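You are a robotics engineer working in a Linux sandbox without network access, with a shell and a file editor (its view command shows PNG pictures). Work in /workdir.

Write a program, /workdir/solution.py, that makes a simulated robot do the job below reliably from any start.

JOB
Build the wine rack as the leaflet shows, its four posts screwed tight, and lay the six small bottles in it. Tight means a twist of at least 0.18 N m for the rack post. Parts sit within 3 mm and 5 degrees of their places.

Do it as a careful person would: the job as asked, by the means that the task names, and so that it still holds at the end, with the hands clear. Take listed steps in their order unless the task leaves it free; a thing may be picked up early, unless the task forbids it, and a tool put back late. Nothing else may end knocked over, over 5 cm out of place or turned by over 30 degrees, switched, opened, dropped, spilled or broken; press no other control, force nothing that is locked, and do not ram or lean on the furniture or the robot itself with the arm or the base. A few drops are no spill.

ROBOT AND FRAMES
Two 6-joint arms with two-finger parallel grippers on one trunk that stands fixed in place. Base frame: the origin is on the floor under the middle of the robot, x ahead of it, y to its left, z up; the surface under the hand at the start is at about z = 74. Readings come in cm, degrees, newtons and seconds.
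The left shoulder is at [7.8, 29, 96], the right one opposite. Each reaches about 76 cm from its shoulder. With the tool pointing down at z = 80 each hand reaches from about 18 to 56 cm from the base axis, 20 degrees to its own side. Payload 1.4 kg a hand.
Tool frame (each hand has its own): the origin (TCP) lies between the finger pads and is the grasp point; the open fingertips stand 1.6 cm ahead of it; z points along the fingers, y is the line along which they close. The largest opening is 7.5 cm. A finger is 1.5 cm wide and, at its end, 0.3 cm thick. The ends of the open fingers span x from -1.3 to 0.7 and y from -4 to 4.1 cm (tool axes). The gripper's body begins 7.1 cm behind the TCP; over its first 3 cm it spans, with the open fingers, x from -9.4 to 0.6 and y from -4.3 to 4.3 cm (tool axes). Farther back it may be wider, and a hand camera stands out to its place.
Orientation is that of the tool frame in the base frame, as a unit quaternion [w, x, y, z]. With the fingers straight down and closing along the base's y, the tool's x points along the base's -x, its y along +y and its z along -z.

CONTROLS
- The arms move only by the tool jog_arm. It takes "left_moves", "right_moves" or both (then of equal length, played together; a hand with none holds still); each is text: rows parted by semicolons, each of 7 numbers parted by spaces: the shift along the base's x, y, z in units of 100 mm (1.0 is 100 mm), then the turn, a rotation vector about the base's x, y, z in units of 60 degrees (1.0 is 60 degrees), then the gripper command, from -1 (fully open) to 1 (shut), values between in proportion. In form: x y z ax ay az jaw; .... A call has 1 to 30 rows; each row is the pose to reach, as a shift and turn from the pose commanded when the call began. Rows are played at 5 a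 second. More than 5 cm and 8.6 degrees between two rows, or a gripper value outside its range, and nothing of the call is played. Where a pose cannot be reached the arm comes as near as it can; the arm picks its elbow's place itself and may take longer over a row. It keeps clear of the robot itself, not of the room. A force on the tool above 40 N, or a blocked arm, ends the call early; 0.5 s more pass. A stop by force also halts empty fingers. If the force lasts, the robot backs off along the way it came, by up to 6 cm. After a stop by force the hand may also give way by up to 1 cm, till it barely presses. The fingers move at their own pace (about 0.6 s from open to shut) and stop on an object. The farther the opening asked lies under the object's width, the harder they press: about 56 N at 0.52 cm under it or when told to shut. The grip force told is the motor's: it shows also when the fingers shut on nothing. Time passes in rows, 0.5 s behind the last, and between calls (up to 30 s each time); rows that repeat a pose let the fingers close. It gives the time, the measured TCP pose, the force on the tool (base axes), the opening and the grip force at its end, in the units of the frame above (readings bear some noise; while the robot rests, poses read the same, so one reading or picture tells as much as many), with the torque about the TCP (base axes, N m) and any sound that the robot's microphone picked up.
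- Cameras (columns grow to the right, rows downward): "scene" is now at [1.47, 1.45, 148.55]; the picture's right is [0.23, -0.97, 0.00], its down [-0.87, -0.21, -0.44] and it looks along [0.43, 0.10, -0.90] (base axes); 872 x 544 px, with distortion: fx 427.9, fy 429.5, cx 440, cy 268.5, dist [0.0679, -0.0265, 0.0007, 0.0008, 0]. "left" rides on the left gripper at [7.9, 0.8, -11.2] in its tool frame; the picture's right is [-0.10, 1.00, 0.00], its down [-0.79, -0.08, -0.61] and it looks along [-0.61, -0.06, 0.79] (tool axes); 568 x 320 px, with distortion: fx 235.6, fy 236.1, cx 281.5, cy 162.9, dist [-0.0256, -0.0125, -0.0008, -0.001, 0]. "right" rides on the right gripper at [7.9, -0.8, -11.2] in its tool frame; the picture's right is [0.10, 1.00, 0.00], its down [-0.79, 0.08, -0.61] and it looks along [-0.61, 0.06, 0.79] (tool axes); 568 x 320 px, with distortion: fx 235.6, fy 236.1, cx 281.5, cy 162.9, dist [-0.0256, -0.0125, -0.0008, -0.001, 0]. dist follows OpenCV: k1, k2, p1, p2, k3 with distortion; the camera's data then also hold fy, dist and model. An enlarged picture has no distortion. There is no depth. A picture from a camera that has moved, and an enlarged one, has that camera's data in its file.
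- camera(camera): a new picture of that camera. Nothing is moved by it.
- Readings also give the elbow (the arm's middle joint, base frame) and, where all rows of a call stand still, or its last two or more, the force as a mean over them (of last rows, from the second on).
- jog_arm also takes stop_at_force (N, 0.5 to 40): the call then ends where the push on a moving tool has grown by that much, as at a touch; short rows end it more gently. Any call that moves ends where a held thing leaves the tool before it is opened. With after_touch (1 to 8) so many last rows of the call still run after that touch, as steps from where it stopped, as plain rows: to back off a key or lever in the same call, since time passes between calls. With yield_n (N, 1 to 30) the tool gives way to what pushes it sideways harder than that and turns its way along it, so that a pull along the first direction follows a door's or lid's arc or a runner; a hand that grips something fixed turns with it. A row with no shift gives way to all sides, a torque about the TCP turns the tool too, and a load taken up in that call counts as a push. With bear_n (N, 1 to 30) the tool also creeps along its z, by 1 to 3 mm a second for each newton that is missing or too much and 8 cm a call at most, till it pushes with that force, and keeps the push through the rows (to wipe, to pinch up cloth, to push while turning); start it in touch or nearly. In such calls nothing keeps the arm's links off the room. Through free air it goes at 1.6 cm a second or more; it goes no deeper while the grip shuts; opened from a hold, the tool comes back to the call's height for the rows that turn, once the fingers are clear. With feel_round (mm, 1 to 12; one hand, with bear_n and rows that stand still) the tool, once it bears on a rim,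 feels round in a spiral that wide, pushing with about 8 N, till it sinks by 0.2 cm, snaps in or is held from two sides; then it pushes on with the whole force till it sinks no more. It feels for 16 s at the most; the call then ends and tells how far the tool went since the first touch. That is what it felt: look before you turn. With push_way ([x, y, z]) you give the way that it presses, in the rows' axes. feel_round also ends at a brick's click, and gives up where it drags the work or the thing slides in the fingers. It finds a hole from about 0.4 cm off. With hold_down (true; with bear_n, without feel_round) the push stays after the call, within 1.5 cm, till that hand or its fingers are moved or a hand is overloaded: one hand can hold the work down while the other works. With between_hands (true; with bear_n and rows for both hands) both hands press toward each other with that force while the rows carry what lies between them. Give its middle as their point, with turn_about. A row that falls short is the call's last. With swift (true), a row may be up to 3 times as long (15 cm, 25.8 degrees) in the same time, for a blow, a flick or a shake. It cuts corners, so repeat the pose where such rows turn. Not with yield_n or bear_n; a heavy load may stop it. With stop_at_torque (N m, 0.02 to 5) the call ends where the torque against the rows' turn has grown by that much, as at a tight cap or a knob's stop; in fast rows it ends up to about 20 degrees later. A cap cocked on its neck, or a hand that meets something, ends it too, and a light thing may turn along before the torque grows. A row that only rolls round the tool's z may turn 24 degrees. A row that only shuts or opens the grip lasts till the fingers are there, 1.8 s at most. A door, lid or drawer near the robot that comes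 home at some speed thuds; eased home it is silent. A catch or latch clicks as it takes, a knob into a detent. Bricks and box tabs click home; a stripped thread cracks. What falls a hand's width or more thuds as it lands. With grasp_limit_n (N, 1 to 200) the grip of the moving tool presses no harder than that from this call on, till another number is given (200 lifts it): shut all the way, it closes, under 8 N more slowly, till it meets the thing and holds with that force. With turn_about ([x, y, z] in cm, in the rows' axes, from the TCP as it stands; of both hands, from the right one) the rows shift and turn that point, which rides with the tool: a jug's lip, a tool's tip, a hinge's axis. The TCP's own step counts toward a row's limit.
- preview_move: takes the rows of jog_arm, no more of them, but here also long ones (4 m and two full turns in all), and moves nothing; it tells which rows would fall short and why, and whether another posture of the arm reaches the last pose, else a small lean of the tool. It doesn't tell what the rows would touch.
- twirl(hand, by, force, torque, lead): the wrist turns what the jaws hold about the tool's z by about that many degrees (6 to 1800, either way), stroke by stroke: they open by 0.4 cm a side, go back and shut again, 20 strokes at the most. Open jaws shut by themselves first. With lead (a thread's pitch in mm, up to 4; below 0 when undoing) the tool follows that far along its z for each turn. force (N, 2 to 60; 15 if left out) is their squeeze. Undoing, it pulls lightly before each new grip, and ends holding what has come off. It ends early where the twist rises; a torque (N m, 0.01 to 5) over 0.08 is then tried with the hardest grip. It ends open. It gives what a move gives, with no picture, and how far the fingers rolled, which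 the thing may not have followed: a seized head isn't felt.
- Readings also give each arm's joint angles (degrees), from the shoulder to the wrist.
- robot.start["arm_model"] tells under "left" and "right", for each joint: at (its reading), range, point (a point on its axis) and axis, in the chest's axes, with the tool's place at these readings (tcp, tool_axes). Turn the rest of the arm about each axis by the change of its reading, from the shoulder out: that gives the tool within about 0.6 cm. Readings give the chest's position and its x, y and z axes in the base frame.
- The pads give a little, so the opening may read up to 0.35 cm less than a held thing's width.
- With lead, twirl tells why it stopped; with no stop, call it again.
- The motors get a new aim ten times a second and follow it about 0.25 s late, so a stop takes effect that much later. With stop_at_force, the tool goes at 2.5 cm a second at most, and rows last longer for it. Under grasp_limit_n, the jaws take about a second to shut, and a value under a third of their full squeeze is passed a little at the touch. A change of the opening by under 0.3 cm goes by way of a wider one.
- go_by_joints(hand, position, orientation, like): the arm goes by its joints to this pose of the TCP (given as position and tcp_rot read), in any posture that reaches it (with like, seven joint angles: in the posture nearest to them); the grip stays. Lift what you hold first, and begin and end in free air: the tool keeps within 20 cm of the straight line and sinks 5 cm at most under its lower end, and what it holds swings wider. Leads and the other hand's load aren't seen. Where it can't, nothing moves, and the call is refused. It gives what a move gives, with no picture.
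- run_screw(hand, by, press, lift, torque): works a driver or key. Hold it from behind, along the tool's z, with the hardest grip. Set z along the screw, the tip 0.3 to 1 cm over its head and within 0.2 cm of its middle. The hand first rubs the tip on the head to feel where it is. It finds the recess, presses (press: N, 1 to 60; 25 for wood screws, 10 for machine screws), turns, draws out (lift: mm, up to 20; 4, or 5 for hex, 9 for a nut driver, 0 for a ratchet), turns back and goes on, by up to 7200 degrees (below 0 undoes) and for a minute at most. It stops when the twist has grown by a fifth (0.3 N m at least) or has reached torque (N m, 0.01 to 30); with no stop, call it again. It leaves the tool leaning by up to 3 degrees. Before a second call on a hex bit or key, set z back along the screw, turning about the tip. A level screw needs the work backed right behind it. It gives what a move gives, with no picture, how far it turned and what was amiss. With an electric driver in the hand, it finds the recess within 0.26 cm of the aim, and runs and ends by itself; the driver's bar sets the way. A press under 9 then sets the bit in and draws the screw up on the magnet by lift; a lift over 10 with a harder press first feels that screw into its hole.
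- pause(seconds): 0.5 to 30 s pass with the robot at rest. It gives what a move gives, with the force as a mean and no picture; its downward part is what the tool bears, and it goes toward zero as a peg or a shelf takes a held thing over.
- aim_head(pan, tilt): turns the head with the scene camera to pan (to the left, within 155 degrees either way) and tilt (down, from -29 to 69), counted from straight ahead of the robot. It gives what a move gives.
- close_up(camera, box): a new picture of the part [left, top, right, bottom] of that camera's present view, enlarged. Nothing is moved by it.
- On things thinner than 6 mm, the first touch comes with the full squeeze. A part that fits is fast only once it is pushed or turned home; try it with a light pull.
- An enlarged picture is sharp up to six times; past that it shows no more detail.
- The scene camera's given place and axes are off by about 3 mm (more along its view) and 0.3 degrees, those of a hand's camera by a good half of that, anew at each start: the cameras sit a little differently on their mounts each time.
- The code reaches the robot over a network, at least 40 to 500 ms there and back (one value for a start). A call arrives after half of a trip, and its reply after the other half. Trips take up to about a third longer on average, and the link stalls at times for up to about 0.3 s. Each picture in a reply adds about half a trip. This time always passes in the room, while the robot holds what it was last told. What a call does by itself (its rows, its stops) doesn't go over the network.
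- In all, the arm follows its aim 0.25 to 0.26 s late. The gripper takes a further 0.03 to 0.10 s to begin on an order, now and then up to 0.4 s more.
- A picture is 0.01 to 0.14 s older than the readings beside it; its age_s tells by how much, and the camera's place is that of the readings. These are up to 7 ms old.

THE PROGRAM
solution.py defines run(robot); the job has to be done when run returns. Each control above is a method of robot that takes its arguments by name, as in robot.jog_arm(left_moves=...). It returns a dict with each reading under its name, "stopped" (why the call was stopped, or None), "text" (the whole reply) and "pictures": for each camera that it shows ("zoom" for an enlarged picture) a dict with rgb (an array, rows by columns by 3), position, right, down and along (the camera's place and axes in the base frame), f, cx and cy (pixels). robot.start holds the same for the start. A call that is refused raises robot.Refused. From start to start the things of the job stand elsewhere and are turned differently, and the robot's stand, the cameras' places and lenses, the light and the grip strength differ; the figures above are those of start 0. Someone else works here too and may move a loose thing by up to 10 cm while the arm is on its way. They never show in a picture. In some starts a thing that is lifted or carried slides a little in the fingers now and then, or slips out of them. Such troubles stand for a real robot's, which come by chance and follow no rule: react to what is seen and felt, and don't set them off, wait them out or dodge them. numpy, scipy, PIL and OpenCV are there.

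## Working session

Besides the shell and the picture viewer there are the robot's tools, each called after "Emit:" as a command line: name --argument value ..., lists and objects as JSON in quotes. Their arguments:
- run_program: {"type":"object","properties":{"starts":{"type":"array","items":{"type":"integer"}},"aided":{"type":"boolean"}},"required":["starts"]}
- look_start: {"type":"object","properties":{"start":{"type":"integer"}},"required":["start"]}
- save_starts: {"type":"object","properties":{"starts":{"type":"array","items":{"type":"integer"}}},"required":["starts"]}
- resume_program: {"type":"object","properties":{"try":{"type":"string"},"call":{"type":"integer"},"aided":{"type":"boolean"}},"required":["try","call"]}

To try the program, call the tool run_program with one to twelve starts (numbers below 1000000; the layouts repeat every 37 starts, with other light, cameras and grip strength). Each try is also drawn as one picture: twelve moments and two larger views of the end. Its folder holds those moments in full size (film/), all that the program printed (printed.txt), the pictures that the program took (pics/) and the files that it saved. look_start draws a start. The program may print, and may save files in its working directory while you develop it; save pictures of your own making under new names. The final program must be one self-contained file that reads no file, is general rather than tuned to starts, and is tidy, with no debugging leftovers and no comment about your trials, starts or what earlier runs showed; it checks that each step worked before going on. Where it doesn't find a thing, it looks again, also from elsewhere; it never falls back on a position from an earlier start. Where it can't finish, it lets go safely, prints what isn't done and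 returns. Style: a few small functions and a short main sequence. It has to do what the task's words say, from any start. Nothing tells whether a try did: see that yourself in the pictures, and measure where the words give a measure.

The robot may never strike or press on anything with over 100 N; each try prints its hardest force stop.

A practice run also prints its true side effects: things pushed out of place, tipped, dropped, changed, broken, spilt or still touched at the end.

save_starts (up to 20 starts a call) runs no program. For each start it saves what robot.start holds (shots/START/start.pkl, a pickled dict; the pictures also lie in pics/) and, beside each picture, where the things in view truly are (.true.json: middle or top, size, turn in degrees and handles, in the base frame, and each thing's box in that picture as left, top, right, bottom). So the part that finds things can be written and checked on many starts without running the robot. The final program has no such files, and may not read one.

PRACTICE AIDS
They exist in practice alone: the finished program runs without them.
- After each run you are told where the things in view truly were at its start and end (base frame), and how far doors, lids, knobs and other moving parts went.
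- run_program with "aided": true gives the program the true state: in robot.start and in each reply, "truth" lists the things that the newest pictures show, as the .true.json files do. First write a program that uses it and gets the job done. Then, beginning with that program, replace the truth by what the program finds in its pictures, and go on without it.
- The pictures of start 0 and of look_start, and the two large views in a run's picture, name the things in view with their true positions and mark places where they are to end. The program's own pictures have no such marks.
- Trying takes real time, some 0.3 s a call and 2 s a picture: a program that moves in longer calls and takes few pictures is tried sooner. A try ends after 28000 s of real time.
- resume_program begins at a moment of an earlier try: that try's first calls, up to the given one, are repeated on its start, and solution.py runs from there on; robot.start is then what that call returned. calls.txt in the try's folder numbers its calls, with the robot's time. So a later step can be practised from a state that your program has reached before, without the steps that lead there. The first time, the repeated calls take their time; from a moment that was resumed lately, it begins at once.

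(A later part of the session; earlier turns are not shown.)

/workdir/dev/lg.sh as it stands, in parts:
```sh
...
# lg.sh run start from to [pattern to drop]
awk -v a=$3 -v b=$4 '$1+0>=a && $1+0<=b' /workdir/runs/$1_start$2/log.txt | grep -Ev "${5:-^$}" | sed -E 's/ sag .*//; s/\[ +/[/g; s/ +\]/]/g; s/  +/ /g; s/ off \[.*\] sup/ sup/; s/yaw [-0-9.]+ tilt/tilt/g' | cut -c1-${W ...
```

Emit:
run_program --starts '[0,5,9,13,14,26,1,3]' --aided true

```text
start 0: the program ran to its end; ended at 535 s after 291 calls; force stops 0; side effects: none; picture: runs/021_start0/film.png
truly, at the start (base frame, cm): slate base middle [40.8, 2.2, 76.1], turned -86.0 degrees; neck rail middle [35.0, 23.5, 76.6], turned 0.0 degrees; bottle rail middle [35.0, 28.7, 76.2], turned 0.0 degrees; cross tie middle [43.5, 40.0, 75.4], turned -100.0 degrees; small merlot bottle middle [20.8, 56.7, 83.2], turned -153.0 degrees; small merlot bottle middle [35.0, 54.4, 83.2], turned -32.0 degrees; small merlot bottle middle [46.8, 55.5, 83.2], turned -107.0 degrees; neck rail middle [35.0, -18.5, 76.6], turned 0.0 degrees; bottle rail middle [35.0, -23.7, 76.2], turned 0.0 degrees; cross tie middle [46.8, -32.0, 75.4], turned 6.0 degrees; small merlot bottle middle [23.7, -7.8, 83.2], turned 61.0 degrees; small merlot bottle middle [32.6, -29.3, 84.0], turned -3.0 degrees; small merlot bottle middle [66.5, -42.1, 76.5], turned -96.0 degrees; rack post middle [50.1, 44.6, 79.8], turned -158.0 degrees; rack post middle [26.2, 15.7, 79.0], turned -132.0 degrees; rack post middle [54.9, -23.6, 79.0], turned -76.0 degrees
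truly, at the end (base frame, cm): slate base middle [40.9, 2.3, 76.1], turned -86.0 degrees; neck rail middle [35.4, 1.8, 77.4], turned -86.0 degrees; bottle rail middle [46.3, 2.6, 77.0], turned -86.0 degrees; cross tie middle [43.5, 40.0, 75.4], turned -100.0 degrees; small merlot bottle middle [20.8, 56.7, 83.2], turned -153.0 degrees; small merlot bottle middle [35.0, 54.4, 83.2], turned -32.0 degrees; small merlot bottle middle [46.8, 55.5, 83.2], turned -107.0 degrees; neck rail middle [35.0, -18.5, 76.6], turned 0.0 degrees; bottle rail middle [35.0, -23.7, 76.2], turned 0.0 degrees; cross tie middle [46.8, -32.0, 75.4], turned 6.0 degrees; small merlot bottle middle [23.7, -7.8, 83.2], turned 61.0 degrees; small merlot bottle middle [32.6, -29.3, 84.0], turned -3.0 degrees; small merlot bottle middle [66.5, -42.1, 76.5], turned -96.0 degrees; rack post middle [50.1, 44.6, 79.8], turned -158.0 degrees; rack post middle [26.2, 15.7, 79.0], turned -132.0 degrees; rack post middle [36.4, -11.6, 82.2], turned 6.0 degrees

start 5: the program ran to its end; ended at 375 s after 242 calls; force stops 0; side effects: none; picture: runs/021_start5/film.png
truly, at the start (base frame, cm): slate base middle [37.5, -12.5, 76.1], turned -90.0 degrees; neck rail middle [35.0, 8.5, 76.6], turned 0.0 degrees; bottle rail middle [35.0, 13.7, 76.2], turned 0.0 degrees; cross tie middle [43.5, 19.5, 75.4], turned 0.0 degrees; small merlot bottle middle [22.7, -2.8, 83.2], turned -172.0 degrees; small merlot bottle middle [29.3, 40.8, 83.2], turned -130.0 degrees; small merlot bottle middle [39.9, 25.1, 84.0], turned 109.0 degrees; neck rail middle [35.0, -33.5, 76.6], turned 0.0 degrees; bottle rail middle [35.0, -38.7, 76.2], turned 0.0 degrees; cross tie middle [25.5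, -56.7, 75.4], turned -111.0 degrees; small merlot bottle middle [43.6, -61.9, 83.2], turned 21.0 degrees; small merlot bottle middle [50.5, -26.6, 83.2], turned 72.0 degrees; small merlot bottle middle [45.9, -50.0, 84.0], turned 26.0 degrees; rack post middle [36.6, 38.0, 79.0], turned -100.0 degrees; rack post middle [25.6, 27.2, 79.8], turned 172.0 degrees; rack post middle [57.4, -39.6, 79.0], turned -112.0 degrees
truly, at the end (base frame, cm): slate base middle [37.2, -12.5, 76.1], turned -91.0 degrees; neck rail middle [31.7, -12.5, 77.4], turned 89.0 degrees; bottle rail middle [35.0, 13.7, 76.2], turned 0.0 degrees; cross tie middle [43.5, 19.5, 75.4], turned 0.0 degrees; small merlot bottle middle [22.7, -2.8, 83.2], turned -172.0 degrees; small merlot bottle middle [29.3, 40.8, 83.2], turned -130.0 degrees; small merlot bottle middle [39.9, 25.1, 84.0], turned 109.0 degrees; neck rail middle [35.0, -33.5, 76.6], turned 0.0 degrees; bottle rail middle [42.7, -12.7, 77.0], turned 89.0 degrees; cross tie middle [25.5, -56.7, 75.4], turned -111.0 degrees; small merlot bottle middle [43.6, -61.9, 83.2], turned 21.0 degrees; small merlot bottle middle [50.5, -26.6, 83.2], turned 72.0 degrees; small merlot bottle middle [45.9, -50.0, 84.0], turned 26.0 degrees; rack post middle [36.6, 38.0, 79.0], turned -100.0 degrees; rack post middle [25.6, 27.2, 79.8], turned 172.0 degrees; rack post middle [31.5, -25.9, 82.2], turned -134.0 degrees

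start 9: the program ran to its end; ended at 717 s after 363 calls; force stops 0; side effects: none; picture: runs/021_start9/film.png
truly, at the start (base frame, cm): slate base middle [37.9, 3.1, 76.1], turned 168.0 degrees; neck rail middle [40.0, 23.5, 76.6], turned 0.0 degrees; bottle rail middle [40.0, 28.7, 76.2], turned 0.0 degrees; cross tie middle [46.0, 51.7, 75.1], turned 93.0 degrees; small merlot bottle middle [28.2, 60.0, 76.4], turned -178.0 degrees; small merlot bottle middle [38.7, 40.6, 84.0], turned -34.0 degrees; small merlot bottle middle [56.1, 36.5, 84.0], turned 51.0 degrees; neck rail middle [40.0, -18.5, 76.6], turned 0.0 degrees; bottle rail middle [40.0, -23.7, 76.2], turned 0.0 degrees; cross tie middle [60.5, -41.5, 74.6], turned -77.0 degrees; small merlot bottle middle [24.4, -37.9, 84.0], turned -27.0 degrees; small merlot bottle middle [40.9, -55.1, 76.3], turned -6.0 degrees; small merlot bottle middle [40.8, -35.1, 84.0], turned -70.0 degrees; rack post middle [45.3, 35.2, 79.8], turned 81.0 degrees; rack post middle [39.0, 52.9, 79.0], turned -50.0 degrees; rack post middle [24.0, -14.4, 79.0], turned -124.0 degrees
truly, at the end (base frame, cm): slate base middle [38.1, 2.5, 76.1], turned 97.0 degrees; neck rail middle [32.6, 1.9, 77.4], turned -83.0 degrees; bottle rail middle [40.0, 28.7, 76.2], turned 0.0 degrees; cross tie middle [46.0, 51.7, 75.1], turned 93.0 degrees; small merlot bottle middle [28.2, 60.0, 76.4], turned -178.0 degrees; small merlot bottle middle [38.7, 40.6, 84.0], turned -34.0 degrees; small merlot bottle middle [56.1, 36.5, 84.0], turned 51.0 degrees; neck rail middle [40.0, -18.5, 76.6], turned 0.0 degrees; bottle rail middle [43.6, 3.1, 77.0], turned 96.0 degrees; cross tie middle [60.5, -41.5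, 74.6], turned -77.0 degrees; small merlot bottle middle [24.4, -37.9, 84.0], turned -27.0 degrees; small merlot bottle middle [40.9, -55.1, 76.3], turned -6.0 degrees; small merlot bottle middle [40.8, -35.1, 84.0], turned -70.0 degrees; rack post middle [45.3, 35.2, 79.8], turned 81.0 degrees; rack post middle [39.0, 52.9, 79.0], turned -50.0 degrees; rack post middle [34.2, -11.5, 82.2], turned -118.0 degrees
trouble: something has been moved

start 13: the program ran to its end; ended at 380 s after 212 calls; force stops 0; side effects: none; picture: runs/021_start13/film.png
truly, at the start (base frame, cm): slate base middle [39.4, -2.6, 76.1], turned 85.0 degrees; neck rail middle [45.0, 18.5, 76.6], turned 0.0 degrees; bottle rail middle [45.0, 23.7, 76.2], turned 0.0 degrees; cross tie middle [37.7, 40.2, 75.4], turned -74.0 degrees; small merlot bottle middle [49.0, 48.9, 83.2], turned -103.0 degrees; small merlot bottle middle [48.6, 36.7, 84.0], turned -11.0 degrees; small merlot bottle middle [56.9, 32.8, 84.0], turned -27.0 degrees; neck rail middle [45.0, -23.5, 76.6], turned 0.0 degrees; bottle rail middle [45.0, -28.7, 76.2], turned 0.0 degrees; cross tie middle [54.3, -52.0, 74.6], turned -177.0 degrees; small merlot bottle middle [35.1, -40.0, 84.0], turned -149.0 degrees; small merlot bottle middle [33.9, -51.8, 83.2], turned -71.0 degrees; small merlot bottle middle [67.3, -32.3, 83.2], turned -30.0 degrees; rack post middle [61.3, 2.5, 79.0], turned 96.0 degrees; rack post middle [61.7, 47.1, 79.0], turned 163.0 degrees; rack post middle [75.3, -31.7, 79.0], turned -83.0 degrees
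truly, at the end (base frame, cm): slate base middle [39.4, -2.6, 76.1], turned 85.0 degrees; neck rail middle [33.9, -2.2, 77.4], turned -95.0 degrees; bottle rail middle [45.0, 23.7, 76.2], turned 0.0 degrees; cross tie middle [37.7, 40.2, 75.4], turned -74.0 degrees; small merlot bottle middle [49.0, 48.9, 83.2], turned -103.0 degrees; small merlot bottle middle [48.6, 36.7, 84.0], turned -11.0 degrees; small merlot bottle middle [56.9, 32.8, 84.0], turned -27.0 degrees; neck rail middle [45.0, -23.5, 76.6], turned 0.0 degrees; bottle rail middle [45.0, -3.1, 77.0], turned 85.0 degrees; cross tie middle [54.3, -52.0, 74.6], turned -177.0 degrees; small merlot bottle middle [35.1, -40.0, 84.0], turned -149.0 degrees; small merlot bottle middle [33.9, -51.8, 83.2], turned -71.0 degrees; small merlot bottle middle [67.3, -32.3, 83.2], turned -30.0 degrees; rack post middle [61.3, 2.5, 79.0], turned 96.0 degrees; rack post middle [61.7, 47.1, 79.0], turned 163.0 degrees; rack post middle [75.3, -31.7, 79.0], turned -83.0 degrees

start 14: the program ran to its end; ended at 611 s after 366 calls; force stops 0; side effects: none; picture: runs/021_start14/film.png
truly, at the start (base frame, cm): slate base middle [34.2, -18.5, 76.1], turned 0.0 degrees; neck rail middle [31.1, 0.3, 76.3], turned -26.0 degrees; bottle rail middle [34.9, 14.3, 76.2], turned 3.0 degrees; cross tie middle [43.5, 19.6, 75.4], turned 2.0 degrees; small merlot bottle middle [24.2, 20.2, 77.2], turned 133.0 degrees; small merlot bottle middle [31.7, 41.2, 83.2], turned -137.0 degrees; small merlot bottle middle [39.0, 44.3, 76.4], turned 0.0 degrees; neck rail middle [35.0, -33.5, 76.6], turned 0.0 degrees; bottle rail middle [35.0, -38.7, 76.2], turned 0.0 degrees; cross tie middle [38.4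, -42.9, 75.4], turned 6.0 degrees; small merlot bottle middle [20.5, -52.5, 84.0], turned -114.0 degrees; small merlot bottle middle [34.1, -60.3, 83.2], turned 49.0 degrees; small merlot bottle middle [65.6, -51.5, 76.8], turned -95.0 degrees; rack post middle [48.6, 40.2, 79.0], turned -82.0 degrees; rack post middle [34.1, 17.8, 76.1], turned -110.0 degrees; rack post middle [26.3, -45.4, 79.8], turned -42.0 degrees
truly, at the end (base frame, cm): slate base middle [36.9, -12.1, 76.1], turned 81.0 degrees; neck rail middle [31.4, -11.3, 77.5], turned -100.0 degrees; bottle rail middle [34.8, 14.6, 76.2], turned 3.0 degrees; cross tie middle [43.4, 19.9, 75.4], turned 2.0 degrees; small merlot bottle middle [24.1, 20.5, 77.2], turned 133.0 degrees; small merlot bottle middle [31.7, 41.2, 83.2], turned -137.0 degrees; small merlot bottle middle [39.0, 44.3, 76.4], turned 0.0 degrees; neck rail middle [31.5, -38.0, 76.6], turned -1.0 degrees; bottle rail middle [42.3, -13.0, 77.0], turned 81.0 degrees; cross tie middle [38.4, -42.9, 75.4], turned 6.0 degrees; small merlot bottle middle [20.5, -52.5, 84.0], turned -114.0 degrees; small merlot bottle middle [34.1, -60.3, 83.2], turned 49.0 degrees; small merlot bottle middle [65.6, -51.5, 76.8], turned -95.0 degrees; rack post middle [48.6, 40.2, 79.0], turned -82.0 degrees; rack post middle [34.0, 18.1, 76.1], turned -110.0 degrees; rack post middle [40.2, -26.4, 82.2], turned 7.0 degrees
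trouble: the neck rail is not where it was

start 26: the program ran to its end; ended at 558 s after 296 calls; force stops 0; side effects: none; picture: runs/021_start26/film.png
truly, at the start (base frame, cm): slate base middle [37.5, -2.5, 76.1], turned -90.0 degrees; neck rail middle [35.0, 18.5, 76.6], turned 0.0 degrees; bottle rail middle [35.0, 23.7, 76.2], turned 0.0 degrees; cross tie middle [43.5, 29.5, 75.4], turned 0.0 degrees; small merlot bottle middle [22.1, 41.3, 84.0], turned -64.0 degrees; small merlot bottle middle [38.9, 47.1, 83.2], turned -102.0 degrees; small merlot bottle middle [39.8, 39.5, 84.0], turned -66.0 degrees; neck rail middle [35.0, -23.5, 76.6], turned 0.0 degrees; bottle rail middle [32.4, -33.6, 76.2], turned 167.0 degrees; cross tie middle [50.5, -10.6, 74.6], turned -89.0 degrees; small merlot bottle middle [27.5, -44.0, 84.0], turned -11.0 degrees; small merlot bottle middle [37.1, -60.7, 76.3], turned -177.0 degrees; small merlot bottle middle [48.3, -53.1, 83.2], turned 27.0 degrees; rack post middle [50.2, 48.7, 75.3], turned -3.0 degrees; rack post middle [19.6, 9.5, 79.0], turned 94.0 degrees; rack post middle [58.4, -36.8, 75.3], turned -85.0 degrees
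truly, at the end (base frame, cm): slate base middle [37.5, -2.5, 76.1], turned -90.0 degrees; neck rail middle [32.0, -2.4, 77.4], turned -90.0 degrees; bottle rail middle [42.9, -2.4, 77.0], turned -90.0 degrees; cross tie middle [43.5, 29.5, 75.4], turned 0.0 degrees; small merlot bottle middle [22.1, 41.3, 84.0], turned -64.0 degrees; small merlot bottle middle [38.9, 47.1, 83.2], turned -102.0 degrees; small merlot bottle middle [39.8, 39.5, 84.0], turned -66.0 degrees; neck rail middle [35.0, -23.5, 76.6], turned 0.0 degrees; bottle rail middle [32.4, -33.6, 76.2], turned 167.0 degrees; cross tie middle [50.5, -10.6, 74.6], turned -89.0 degrees; small merlot bottle middle [27.5, -44.0, 84.0], turned -11.0 degrees; small merlot bottle middle [37.1, -60.7, 76.3], turned -177.0 degrees; small merlot bottle middle [48.3, -53.1, 83.2], turned 27.0 degrees; rack post middle [50.2, 48.7, 75.3], turned -3.0 degrees; rack post middle [19.6, 9.5, 79.0], turned 94.0 degrees; rack post middle [58.4, -36.8, 75.3], turned -85.0 degrees

start 1: the program ran to its end; ended at 600 s after 340 calls; force stops 0; side effects: none; picture: runs/021_start1/film.png
truly, at the start (base frame, cm): slate base middle [34.0, 2.5, 76.1], turned -91.0 degrees; neck rail middle [35.2, 24.0, 76.6], turned -2.0 degrees; bottle rail middle [35.4, 29.2, 76.2], turned -2.0 degrees; cross tie middle [21.1, 50.7, 75.2], turned -85.0 degrees; small merlot bottle middle [28.7, 41.4, 84.0], turned -22.0 degrees; small merlot bottle middle [36.9, 60.9, 76.3], turned -179.0 degrees; small merlot bottle middle [44.9, 44.2, 84.0], turned 1.0 degrees; neck rail middle [35.0, -18.5, 76.6], turned 0.0 degrees; bottle rail middle [31.5, -46.9, 75.4], turned 176.0 degrees; cross tie middle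 [38.4, -24.3, 75.4], turned -180.0 degrees; small merlot bottle middle [22.9, -25.1, 84.0], turned 164.0 degrees; small merlot bottle middle [64.5, -21.7, 76.4], turned 88.0 degrees; small merlot bottle middle [49.5, -36.0, 84.0], turned -59.0 degrees; rack post middle [22.0, 35.4, 79.8], turned 86.0 degrees; rack post middle [18.4, 12.2, 79.0], turned 10.0 degrees; rack post middle [46.7, -8.8, 79.0], turned 79.0 degrees
truly, at the end (base frame, cm): slate base middle [34.0, 2.5, 76.1], turned -91.0 degrees; neck rail middle [28.5, 2.7, 77.5], turned -91.0 degrees; bottle rail middle [39.5, 2.4, 77.0], turned -91.0 degrees; cross tie middle [21.1, 50.7, 75.2], turned -85.0 degrees; small merlot bottle middle [28.7, 41.4, 84.0], turned -22.0 degrees; small merlot bottle middle [36.9, 60.9, 76.3], turned -179.0 degrees; small merlot bottle middle [44.9, 44.2, 84.0], turned 1.0 degrees; neck rail middle [35.0, -18.5, 76.6], turned 0.0 degrees; bottle rail middle [31.5, -46.9, 75.4], turned 176.0 degrees; cross tie middle [38.4, -24.3, 75.4], turned -180.0 degrees; small merlot bottle middle [22.9, -25.1, 84.0], turned 164.0 degrees; small merlot bottle middle [64.5, -21.7, 76.4], turned 88.0 degrees; small merlot bottle middle [49.5, -36.0, 84.0], turned -59.0 degrees; rack post middle [22.0, 35.4, 79.8], turned 86.0 degrees; rack post middle [18.4, 12.2, 79.0], turned 10.0 degrees; rack post middle [39.2, -11.1, 82.2], turned 122.0 degrees
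trouble: something has been moved
trouble: something has been moved
trouble: something has been moved
trouble: the post does not get tight

start 3: the program ran to its end; ended at 430 s after 217 calls; force stops 0; side effects: none; picture: runs/021_start3/film.png
truly, at the start (base frame, cm): slate base middle [38.0, -12.1, 76.1], turned -88.0 degrees; neck rail middle [35.9, 8.4, 76.6], turned 0.0 degrees; bottle rail middle [35.9, 13.6, 76.2], turned 0.0 degrees; cross tie middle [44.4, 19.3, 75.4], turned 0.0 degrees; small merlot bottle middle [20.1, 23.9, 84.0], turned -104.0 degrees; small merlot bottle middle [40.4, 30.8, 84.0], turned -112.0 degrees; small merlot bottle middle [26.3, 40.7, 83.2], turned -94.0 degrees; neck rail middle [42.4, -63.6, 75.9], turned 165.0 degrees; bottle rail middle [35.0, -38.7, 76.2], turned 0.0 degrees; cross tie middle [43.5, -44.5, 75.4], turned 0.0 degrees; small merlot bottle middle [19.4, -51.5, 84.0], turned -91.0 degrees; small merlot bottle middle [27.8, -14.0, 76.4], turned 175.0 degrees; small merlot bottle middle [66.0, -50.5, 76.7], turned 135.0 degrees; rack post middle [27.2, 26.4, 79.8], turned -147.0 degrees; rack post middle [37.4, 40.8, 79.0], turned 90.0 degrees; rack post middle [26.2, -54.6, 79.8], turned -122.0 degrees
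truly, at the end (base frame, cm): slate base middle [38.0, -12.1, 76.1], turned -87.0 degrees; neck rail middle [32.4, -12.2, 77.4], turned -88.0 degrees; bottle rail middle [35.9, 13.6, 76.2], turned 0.0 degrees; cross tie middle [44.4, 19.3, 75.4], turned 0.0 degrees; small merlot bottle middle [20.1, 23.9, 84.0], turned -104.0 degrees; small merlot bottle middle [40.4, 30.8, 84.0], turned -112.0 degrees; small merlot bottle middle [26.3, 40.7, 83.2], turned -94.0 degrees; neck rail middle [42.4, -63.6, 75.9], turned 165.0 degrees; bottle rail middle [43.4, -11.9, 77.0], turned 93.0 degrees; cross tie middle [43.5, -44.5, 75.4], turned 0.0 degrees; small merlot bottle middle [19.4, -51.5, 84.0], turned -91.0 degrees; small merlot bottle middle [27.8, -14.0, 76.4], turned 175.0 degrees; small merlot bottle middle [66.0, -50.5, 76.7], turned 135.0 degrees; rack post middle [27.2, 26.4, 79.8], turned -147.0 degrees; rack post middle [31.9, 1.2, 82.2], turned -32.0 degrees; rack post middle [26.2, -54.6, 79.8], turned -122.0 degrees
trouble: something has been moved
trouble: something has been moved
```

```bash
cd /workdir; cat > dev/sum.sh <<'EOF'
#!/bin/bash
# sum.sh run start : one line for each carry
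grep -E "PICK|DRAG|wiggle|watch|hover|FINISH|TROUBLE|CRASH|WEEDED|stroke|trial" /workdir/runs/$1_start$2/log.txt | sed -E 's/\[ +/[/g; s/ +\]/]/g; s/  +/ /g' | awk '
/PICK/{printf "\n%d c%s %s %s %s %s: ", $1,$4,$5,$6,$7,$8; h=0} /DRAG/{printf "\n%d DRAG ",$1} /wiggle/{printf "w "; h=1} /hover/{printf "h%s ",$3; h=1}
/watch/{ if(h) printf "(%.2f %.2f %.1f|%.2f %.1f) ", substr($4,2),$5,$6,$8,$9; if ($6<1.9 && h) h=1; else h=0} /FINISH/{printf "FIN "} /WEEDED/{printf "WEEDED "} /CRASH/{printf "CRASH "} / stroke /{printf ($3=="J6")?"s":"S"} 
/TROUBLE/{$1=$2=$3="";printf "\n   TR%s ",substr($0,1,90)}' | sed -E 's/0\././g' | cut -c1-${W:-400}; echo
EOF
chmod +x dev/sum.sh; for s in 0 5 9 13 14 26 1 3; do echo "== $s"; dev/sum.sh 021 $s; done
```

```text
== 0

71 c28 l bottle rail(35,29,76.2) g0: h13 (.05 -.03 1.8|.04 1.8) (.31 .09 .2|-.09 -.2) FIN 
135 c65 l neck rail(35,24,76.7) g0: h9 (-.08 .09 1.8|-.06 1.9) (-.08 .01 .1|-.02 .1) FIN 
180 c96 r post(55,-23,79.0) g0 cost: h9 (-.15 -.16 1.0|-.15 1.0) (-.25 .01 2.9|.01 2.9) h9 (.19 -.12 .9|-.11 .9) (.16 -.08 3.0|-.05 3.0) h13 (.10 -.05 .9|-.06 .9) (.15 -.04 3.0|.02 3.0) h5 (.17 .06 .9|.05 .9) (.01 .05 3.0|.06 3.0) h5 (.12 -.19 .9|-.17 .9) (.10 -.15 3.0|-.12 3.0) h9 (.12 -.09 .9|-.06 .9) (.07 .07 2.9|.09 2.9) h5 (.13 -.08 .9|-.06 .9) (-.02 -.06 2.9|-.05 2.9) h13 (-.06 .03 .3|-.02 .

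== 5

59 c28 r bottle rail(35,-39,76.2) g0: h9 (-.14 -.08 2.5|-.11 2.5) h9 (-.18 .09 1.9|.13 1.9) (-.16 .09 -.1|.04 -.0) FIN 
111 c71 r neck rail(35,8,76.7) g0: h5 (-.06 .09 1.7|-.01 2.0) (-.03 .01 -.0|-.00 .2) FIN 
146 c100 r post(58,-40,79.0) g0 cost: h9 (.01 -.19 .9|-.24 .9) (-.02 -.01 3.2|-.04 3.2) h5 (.14 -.14 .9|-.10 .9) (-.00 -.10 3.1|-.10 3.1) h5 (-.05 -.03 .9|-.01 .9) (.09 .12 3.1|.18 3.1) h5 (.13 -.09 1.0|-.00 1.0) (.00 -.07 3.3|-.06 3.3) h5 (-.03 .11 .3|.17 .3) sssssssSFIN 

== 9
WEEDED WEEDED 
69 DRAG 
69 c28 r post(36,-13,79.0) g0 cost: 
102 DRAG 
131 DRAG WEEDED 
   TR   70 something has been moved 
161 DRAG 
197 DRAG 
223 DRAG 
268 DRAG 
308 c145 r bottle rail(40,-23,76.2) g0: h9 (-.27 .06 2.6|.15 2.7) h5 (-.20 .06 2.2|.08 2.4) FIN 
376 c186 l neck rail(40,24,76.6) g0: h13 (.20 .08 2.5|-.11 2.5) h9 (.05 .09 1.7|.02 1.7) (-.06 -.00 -.1|-.12 -.0) FIN 
457 c235 r post(24,-14,79.1) g0 cost: h5 (.19 -.09 .8|-.08 .8) (.11 -.16 2.9|-.12 2.9) h5 (.03 -.18 .8|-.15 .8) (-.08 -.15 3.1|-.15 3.1) h9 (-.04 -.16 .8|-.14 .8) (-.17 .12 3.2|.10 3.2) h5 (-.12 .01 .2|-.08 .2) ssssssSFIN 

== 13

63 c29 r bottle rail(45,-29,76.2) g0: h5 (.24 .01 2.6|-.07 2.6) h13 (.06 .06 1.9|.06 1.9) (.07 .14 .1|-.03 .0) FIN 
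115 c72 l neck rail(45,18,76.7) g0: h5 (.14 .16 2.5|-.02 2.7) h5 (-.08 .06 1.7|.03 1.7) (.01 .08 .1|.05 .1) FIN 
172 c110 r post(48,-40,79.8) g0 cost: h5 (-.22 -.01 .2|-.10 .2) ssssssSFIN 

== 14

61 DRAG 
61 c29 l neck rail(32,0,75.8) g0: 
103 DRAG 
144 DRAG 
171 DRAG 
197 DRAG 
220 DRAG 
241 DRAG 
264 DRAG 
286 c164 r bottle rail(35,-39,76.2) g0: h5 (.00 -.08 2.7|-.13 2.6) h5 (.17 -.12 2.8|-.01 2.5) h5 (.03 -.03 2.7|-.10 2.6) h5 (-.06 -.05 1.9|.04 1.9) (-.02 -.03 .1|-.05 -.0) FIN 
348 c218 r neck rail(35,-34,76.6) g0: 
   TR   225 the neck rail is not where it was WEEDED 
364 c232 l neck rail(39,10,76.6) g0: h13 (.12 .04 1.7|.12 1.8) (.09 .09 .1|.10 .1) FIN 
415 c268 r post(27,-45,79.9) g0 cost: h5 (-.08 -.01 .3|-.02 .3) ssssssSFIN 

== 26

70 c28 l bottle rail(35,24,76.2) g0: h9 (.10 -.04 2.5|-.20 2.7) h13 (.42 .24 2.6|.09 2.8) h13 (.13 .10 2.2|.17 2.4) FIN 
175 c93 l neck rail(35,19,75.9) g0: h13 (-.12 -.05 2.7|.00 2.7) h5 (.03 .08 1.9|.12 1.9) (.12 .14 1.5|.06 .2) w (.10 .15 1.5|.06 .2) w (.11 .15 1.5|.11 .2) (.19 -.24 4.9|-.40 4.8) h13 (.02 .04 1.9|.01 2.1) FIN 
274 c159 r post(20,-10,79.0) g3 cost: 
324 c183 r post(23,-7,78.8) g0 cost: h5 (-.08 -.04 1.1|-.04 1.1) (-.04 -.00 3.1|-.03 3.1) h13 (.07 .08 .4|.06 .4) ssssssSFIN 

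== 1
WEEDED WEEDED WEEDED 
64 c28 l bottle rail(35,30,76.2) g0: WEEDED 
   TR   33 something has been moved 
88 c40 l bottle rail(35,30,76.2) g0: h9 (.03 .13 2.7|.40 3.0) h5 (-.27 .02 2.6|.01 2.5) h13 (-.02 .03 2.0|-.00 2.0) FIN 
160 c95 l neck rail(35,24,76.7) g0: WEEDED 
   TR   98 something has been moved 
182 c108 l neck rail(35,24,76.7) g0: h13 (-.08 -.20 2.6|.17 2.0) h9 (-.04 .04 1.9|.16 1.9) (-.06 .01 .1|.20 .2) FIN 
237 c155 r post(46,-8,79.0) g0 cost: WEEDED 
   TR   161 something has been moved 
268 c169 r post(46,-8,79.0) g0 cost: h5 (.03 .01 .4|.03 .4) ssssssSSSSS
   TR   255 the post does not get tight FIN SSSSFIN 

== 3
WEEDED WEEDED 
68 c28 r bottle rail(35,-38,76.2) g0: WEEDED 
   TR   31 something has been moved WEEDED 
101 c45 r bottle rail(35,-38,76.2) g0: h5 (-.17 -.06 1.5|.21 1.8) (.22 -.09 -.0|.22 .3) FIN 
149 c74 l neck rail(36,9,76.7) g0: WEEDED 
   TR   80 something has been moved WEEDED 
188 c91 l neck rail(36,9,76.7) g0: h9 (-.15 .04 1.6|.06 1.6) (-.23 .05 .2|.02 .1) FIN 
229 c122 l post(37,41,79.0) g0 cost: h5 (-.02 -.00 .4|.24 .4) sssssssFIN 
```

```bash
cd /workdir; grep -h PROBE runs/021_start*/log.txt | sed -E 's/true-model.*yaw/Y/; s/\(([0-9]+), ([0-9.]+), ([-0-9.]+), ([0-9.]+)\),?/\2:\3/g' | cut -c1-170; for s in 1 5 3; do echo == $s; grep -E "trial|stroke|post seen" runs/021_start$s/log.txt | sed -E 's/  +/ /g' | tail -n $([ $s = 1 ] && echo 24 || echo 7) | cut -c1-150; done
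```

```text
  508.0 PROBE 40 34.9 [0.6:0.47 3.1:0.54 6.8:0.51 9.9:0.49 13.1:0.44 16.9:0.32 19.7:0.42 22.3:0.54 24.5:0.68 27.2:0.75] Y 12.0 tilt 0
  528.4 PROBE 56 56.2 [0.6:0.6 2.0:0.8 4.8:0.88 7.5:0.9 11.2:0.81 14.6:0.7 18.5:0.62 21.8:0.52 25.6:0.47 27.6:0.62] Y 6.0 tilt 0
  575.3 PROBE 40 30.6 [1.0:0.42 3.1:0.54 5.6:0.66 9.6:0.27 14.4:0.2 16.8:0.2 19.7:0.33 22.3:0.43 25.3:0.38 27.7:0.47] Y 127.0 tilt 0
  593.9 PROBE 56 55.1 [0.5:0.48 2.2:0.7 4.9:0.86 7.4:0.87 9.9:0.98 14.4:0.69 19.5:0.32 22.0:0.44 24.5:0.54 27.0:0.65] Y 123.0 tilt 0
  354.6 PROBE 40 34.2 [1.0:0.37 3.7:0.45 6.0:0.6 8.6:0.7 10.9:0.77 14.0:0.8 18.3:0.65 21.2:0.6 24.4:0.56 27.5:0.54] Y 96.0 tilt 0
  374.1 PROBE 56 56.4 [0.3:0.51 3.2:0.53 6.0:0.61 8.7:0.68 10.8:0.86 13.3:1.0 15.7:1.03 18.4:1.1 21.4:1.1 25.1:1.02] Y 96.0 tilt 0
  588.3 PROBE 40 37.8 [1.5:0.36 4.1:0.37 6.4:0.52 8.7:0.66 11.4:0.75 14.8:0.69 18.0:0.65 21.4:0.65 24.7:0.6 27.8:0.52] Y 14.0 tilt 0
  605.0 PROBE 56 53.2 [0.4:0.48 3.7:0.52 6.3:0.59 8.8:0.66 10.6:0.89 13.1:0.96 16.1:1.0 19.0:1.06 22.3:0.95 25.8:0.94] Y 7.0 tilt 0
  530.0 PROBE 40 34.3 [1.5:0.29 4.2:0.37 6.9:0.44 9.4:0.56 12.2:0.58 15.2:0.66 20.1:0.16 23.7:0.18 26.3:0.3 28.7:0.42] Y 94.0 tilt 0
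  551.1 PROBE 56 59.2 [1.3:0.27 3.3:0.53 5.8:0.6 8.3:0.82 11.3:0.82 14.0:0.9 17.0:0.97 19.3:1.06 22.5:1.04 24.9:1.18] Y 94.0 tilt 0
  405.9 PROBE 40 34.2 [0.8:0.49 3.4:0.53 5.8:0.64 8.7:0.77 12.2:0.66 15.1:0.69 18.2:0.63 21.4:0.61 25.0:0.53 28.6:0.43] Y -24.0 tilt 0
  424.1 PROBE 56 57.9 [0.4:0.48 2.5:0.63 4.5:0.87 7.5:0.92 10.3:1.04 12.5:1.1 15.3:1.19 18.4:1.07 22.2:0.98 25.4:0.92] Y -32.0 tilt 0
  351.0 PROBE 40 32.2 [0.2:0.51 1.5:0.8 4.7:0.76 8.6:0.65 11.9:0.61 15.3:0.55 18.6:0.47 22.0:0.34 25.9:0.32 28.4:0.39] Y -127.0 tilt 0
  369.8 PROBE 56 57.9 [0.2:0.54 1.8:0.83 4.2:0.96 6.7:1.01 9.3:1.12 12.9:1.01 16.5:0.95 20.3:0.82 23.7:0.7 27.2:0.67] Y -134.0 tilt 0
  689.9 PROBE 40 32.9 [1.6:0.31 4.7:0.35 7.3:0.43 9.4:0.6 12.1:0.66 14.9:0.71 18.1:0.67 21.5:0.64 24.8:0.56 28.2:0.46] Y -110.0 tilt 0
  710.2 PROBE 56 54.7 [0.5:0.59 3.4:0.57 7.2:0.48 10.2:0.48 12.6:0.62 15.0:0.81 17.1:0.86 19.7:0.96 22.8:1.02 25.7:1.1] Y -118.0 tilt 0
== 1
 356.5 trial J6 -80.3 -68.6 z 82.67 w 2.46 [-0.07, 0.18, 0.13] [6.4, 4.2, -0.7] .18] Y 11.0 tilt 0
 361.3 stroke J6 -68.6 82.6 z 82.51 w 2.46 [-0.16, 0.26, 0.1] [-2.3, -5.7, 1.0] 8] Y -142.0 tilt 0
 372.0 trial J6 -80.3 -68.1 z 82.57 w 2.42 [-0.05, 0.42, 0.11] [7.3, 3.6, 0.0] 8] Y -155.0 tilt 0
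 376.8 stroke J6 -68.1 82.7 z 82.42 w 2.42 [-0.05, 0.2, 0.1] [-2.7, -6.2, 0.4] .08] Y 53.0 tilt 0
 388.8 trial J6 -80.2 -68.3 z 82.73 w 2.46 [-0.07, 0.36, 0.12] [7.7, 4.0, 0.4] .08] Y 40.0 tilt 0
 393.6 stroke J6 -68.3 82.8 z 82.56 w 2.46 [-0.13, 0.32, 0.06] [-2.6, -5.8, -0.9] 8] Y -113.0 tilt 0
 404.5 trial J6 -80.2 -68.4 z 82.62 w 2.42 [-0.08, 0.36, 0.12] [7.3, 3.9, -0.9] 8] Y -126.0 tilt 0
 408.6 stroke row 16 (right hand): the torque grew by J6 -68.4 37.8 z 82.51 w 2.43 [0.21, -0.19, -0.3] [0.6, 0.5, -0.9] 02] Y 132.0 tilt 0
 421.8 trial J6 -80.8 -69.6 z 82.38 w 2.42 [-0.03, 0.12, 0.21] [5.5, 3.8, 0.4] 02] Y 130.0 tilt 0
 425.4 stroke row 9 (right hand): the held thing left J6 -69.6 -13.5 z 82.82 w 0.0 [-0.09, 0.01, -0.12] [-0.3, 1.3, -0.3] 02] Y 130.0 tilt 0
 435.3 trial J6 -80.2 -67.6 z 82.66 w 2.43 [0.01, 0.1, 0.23] [5.8, 3.9, -0.7] 02] Y 129.0 tilt 0
 438.9 stroke row 9 (right hand): the held thing left J6 -67.6 -11.6 z 83.08 w 0.0 [0.06, -0.06, -0.1] [-1.5, 0.5, -0.2] 02] Y 128.0 tilt 0
 448.2 trial J6 -79.6 -67.4 z 82.55 w 2.34 [-0.02, 0.05, 0.24] [6.5, 3.4, 0.2] 04] Y 128.0 tilt 0
 451.2 stroke row 10 (right hand): the held thing lef J6 -67.4 -11.1 z 82.81 w 0.0 [-0.02, -0.09, -0.1] [-0.5, 0.6, -0.7] 04] Y 128.0 tilt 0
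 460.3 trial J6 -79.2 -67.7 z 82.7 w 2.34 [-0.02, -0.02, 0.2] [4.4, 3.2, -0.2] 04] Y 128.0 tilt 0
 463.2 stroke row 10 (right hand): the held thing lef J6 -67.7 -15.0 z 83.03 w 0.0 [-0.04, -0.09, -0.09] [-0.4, 0.0, -0.2] 04] Y 128.0 tilt 0
 509.5 stroke row 3 (right hand): the torque grew by J6 -71.7 -66.4 z 82.32 w 2.43 [-0.1, -0.03, -0.15] [-2.5, -0.3, 1.8] 12] Y 128.0 tilt 0
 518.7 trial J6 -79.4 -68.2 z 82.32 w 2.38 [-0.03, 0.08, 0.3] [6.7, 2.2, 0.3] 12] Y 128.0 tilt 0
 521.8 stroke row 9 (right hand): the held thing left J6 -68.2 -13.5 z 82.73 w 0.0 [0.03, -0.07, -0.06] [-0.4, -0.1, -0.1] 12] Y 128.0 tilt 0
 529.7 trial J6 -78.9 -66.5 z 82.33 w 2.38 [-0.07, 0.21, 0.23] [7.0, 3.2, 0.1] 12] Y 128.0 tilt 0
 532.8 stroke row 9 (right hand): the held thing left J6 -66.5 -15.3 z 82.75 w 0.0 [-0.02, -0.03, -0.1] [1.0, 0.3, 0.7] 12] Y 128.0 tilt 0
 542.0 trial J6 -79.8 -68.1 z 82.56 w 2.38 [-0.08, 0.16, 0.26] [6.7, 3.9, -1.2] 12] Y 128.0 tilt 0
 544.9 stroke row 10 (right hand): the held thing lef J6 -68.1 -11.6 z 83.03 w 0.0 [0.02, -0.1, -0.08] [-1.3, -0.1, -0.4] 12] Y 128.0 tilt 0
 553.5 trial J6 -80.6 -71.6 z 82.47 w 2.42 [-0.04, 0.06, 0.53] [4.9, 1.8, -1.4] 12] Y 127.0 tilt 0
== 5
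 288.9 trial J6 -89.0 -76.9 z 82.55 w 2.45 [-0.05, 0.26, 0.12] [6.8, 0.9, 0.1] 7] Y -114.0 tilt 0
 293.6 stroke J6 -76.9 74.5 z 82.49 w 2.42 [-0.04, 0.28, 0.1] [-3.7, -1.8, -0.8] .03] Y 95.0 tilt 0
 303.7 trial J6 -88.6 -77.0 z 82.59 w 2.48 [0.0, 0.14, 0.16] [5.2, 1.2, -0.5] .03] Y 83.0 tilt 0
 308.5 stroke J6 -77.0 74.5 z 82.52 w 2.48 [-0.17, 0.04, 0.11] [-4.2, -0.8, 1.0] 03] Y -70.0 tilt 0
 318.5 trial J6 -88.5 -76.5 z 82.66 w 2.42 [-0.06, 0.45, 0.12] [6.7, 0.2, -0.7] 03] Y -82.0 tilt 0
 321.1 stroke row 7 (right hand): the torque grew by J6 -76.5 -33.9 z 82.68 w 2.42 [0.0, 0.11, -0.2] [0.9, 1.1, 0.2] 3] Y -120.0 tilt 0
 328.6 trial J6 -90.1 -82.3 z 82.54 w 2.48 [-0.09, 0.35, 0.61] [6.3, 0.3, -0.7] 3] Y -124.0 tilt 0
== 3
 335.3 trial J6 75.3 63.2 z 82.6 w 2.4 [-0.15, 0.01, 0.14] [3.5, -5.0, 0.0] 28] Y 119.0 tilt 0
 340.2 stroke J6 63.2 -88.6 z 82.42 w 2.4 [-0.12, -0.34, 0.13] [-5.9, 5.0, 0.3] 28] Y -33.0 tilt 0
 352.0 trial J6 74.9 63.1 z 82.39 w 2.48 [-0.41, -0.22, 0.12] [2.5, -2.5, -0.6] 26] Y -46.0 tilt 0
 356.9 stroke J6 63.1 -88.6 z 82.22 w 2.48 [-0.02, -0.13, 0.08] [-4.5, 4.1, -0.5] 16] Y 162.0 tilt 0
 367.8 trial J6 74.9 62.7 z 82.68 w 2.4 [-0.06, -0.11, 0.15] [3.8, -4.3, 0.1] 16] Y 149.0 tilt 0
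 372.7 stroke J6 62.7 -88.1 z 82.44 w 2.4 [0.08, -0.21, 0.22] [-6.3, 3.4, 0.4] .06] Y -3.0 tilt 0
 383.8 trial J6 74.8 64.6 z 82.52 w 2.48 [0.1, 0.1, 0.41] [3.8, -5.5, 1.1] 06] Y -14.0 tilt 0
```

```bash
cd /workdir; for s in 1 3 9; do echo == $s; grep -E "WEEDED| find " runs/021_start$s/log.txt | sed -E "s/  +/ /g; s/'//g" | awk 'NR>1' | cut -c1-170; done
```

```text
== 1
 28.0 find 3 0.4s [post(42,58,75.3) 0.60] lacking []
 33.4 WEEDED [post(42,58,75.3)]
 33.4 find 5 0.4s [post(68,31,75.3) 0.64] lacking []
 55.7 WEEDED [post(68,31,75.3)]
 55.7 find 8 0.4s [post(53,30,75.3) 0.61] lacking []
 64.8 WEEDED [post(53,30,75.3)]
 64.8 find 11 0.2s [post(30,21,75.3) 0.73] lacking []
 82.3 WEEDED [post(30,21,75.3)]
 88.5 find 31 0.4s [post(43,26,76.1) 0.56] lacking []
 165.8 WEEDED [post(43,26,76.1)]
 172.4 find 85 0.4s [] lacking [post]
 182.7 find 87 0.2s [post(57,57,75.3) 0.61] lacking []
 258.4 WEEDED [post(57,57,75.3)]
 268.6 find 134 0.2s [post(18,13,79.0) 0.57] lacking []
== 3
 29.6 WEEDED [bottle(66,-50,76.5)]
 29.6 find 3 1.3s [] lacking [bottle, post]
 29.6 find 4 1.1s [bottle(66,-50,76.5) 0.74] lacking [post]
 37.0 find 6 0.4s [post(37,-32,76.1) 0.13] lacking []
 59.6 WEEDED [post(37,-32,76.1)]
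 59.6 find 9 0.2s [post(64,44,75.3) 0.69] lacking []
 74.4 WEEDED [post(64,44,75.3)]
 80.1 find 31 0.4s [] lacking [post]
 91.2 WEEDED [bottle(66,-50,76.5)]
 91.2 find 33 0.7s [] lacking [bottle, post]
 91.2 find 34 0.7s [bottle(66,-50,76.5) 0.77] lacking [post]
 97.2 find 36 0.4s [] lacking [post]
 101.4 find 38 0.2s [post(51,-36,76.1) 0.63] lacking []
 168.4 WEEDED [bottle(66,-50,76.5), post(51,-36,76.1)]
 177.6 find 79 0.6s [bottle(66,-50,76.5) 0.76] lacking [post]
 188.9 WEEDED [bottle(66,-50,76.5)]
 188.9 find 81 0.6s [post(62,8,75.3) 0.72] lacking [bottle]
 188.9 find 82 0.3s [bottle(66,-50,76.5) 0.76] lacking []
== 9
 29.6 WEEDED [post(41,56,75.3)]
 29.6 find 3 0.4s [post(39,53,79.0) 0.89] lacking []
 64.2 WEEDED [cross tie(73,-65,75.2)]
 64.2 find 8 0.2s [cross tie(66,-71,75.2) 0.69] lacking []
 152.4 WEEDED [cross tie(66,-71,75.2)]
 161.4 find 48 0.3s [cross tie(46,52,75.0) 0.87] lacking []
```

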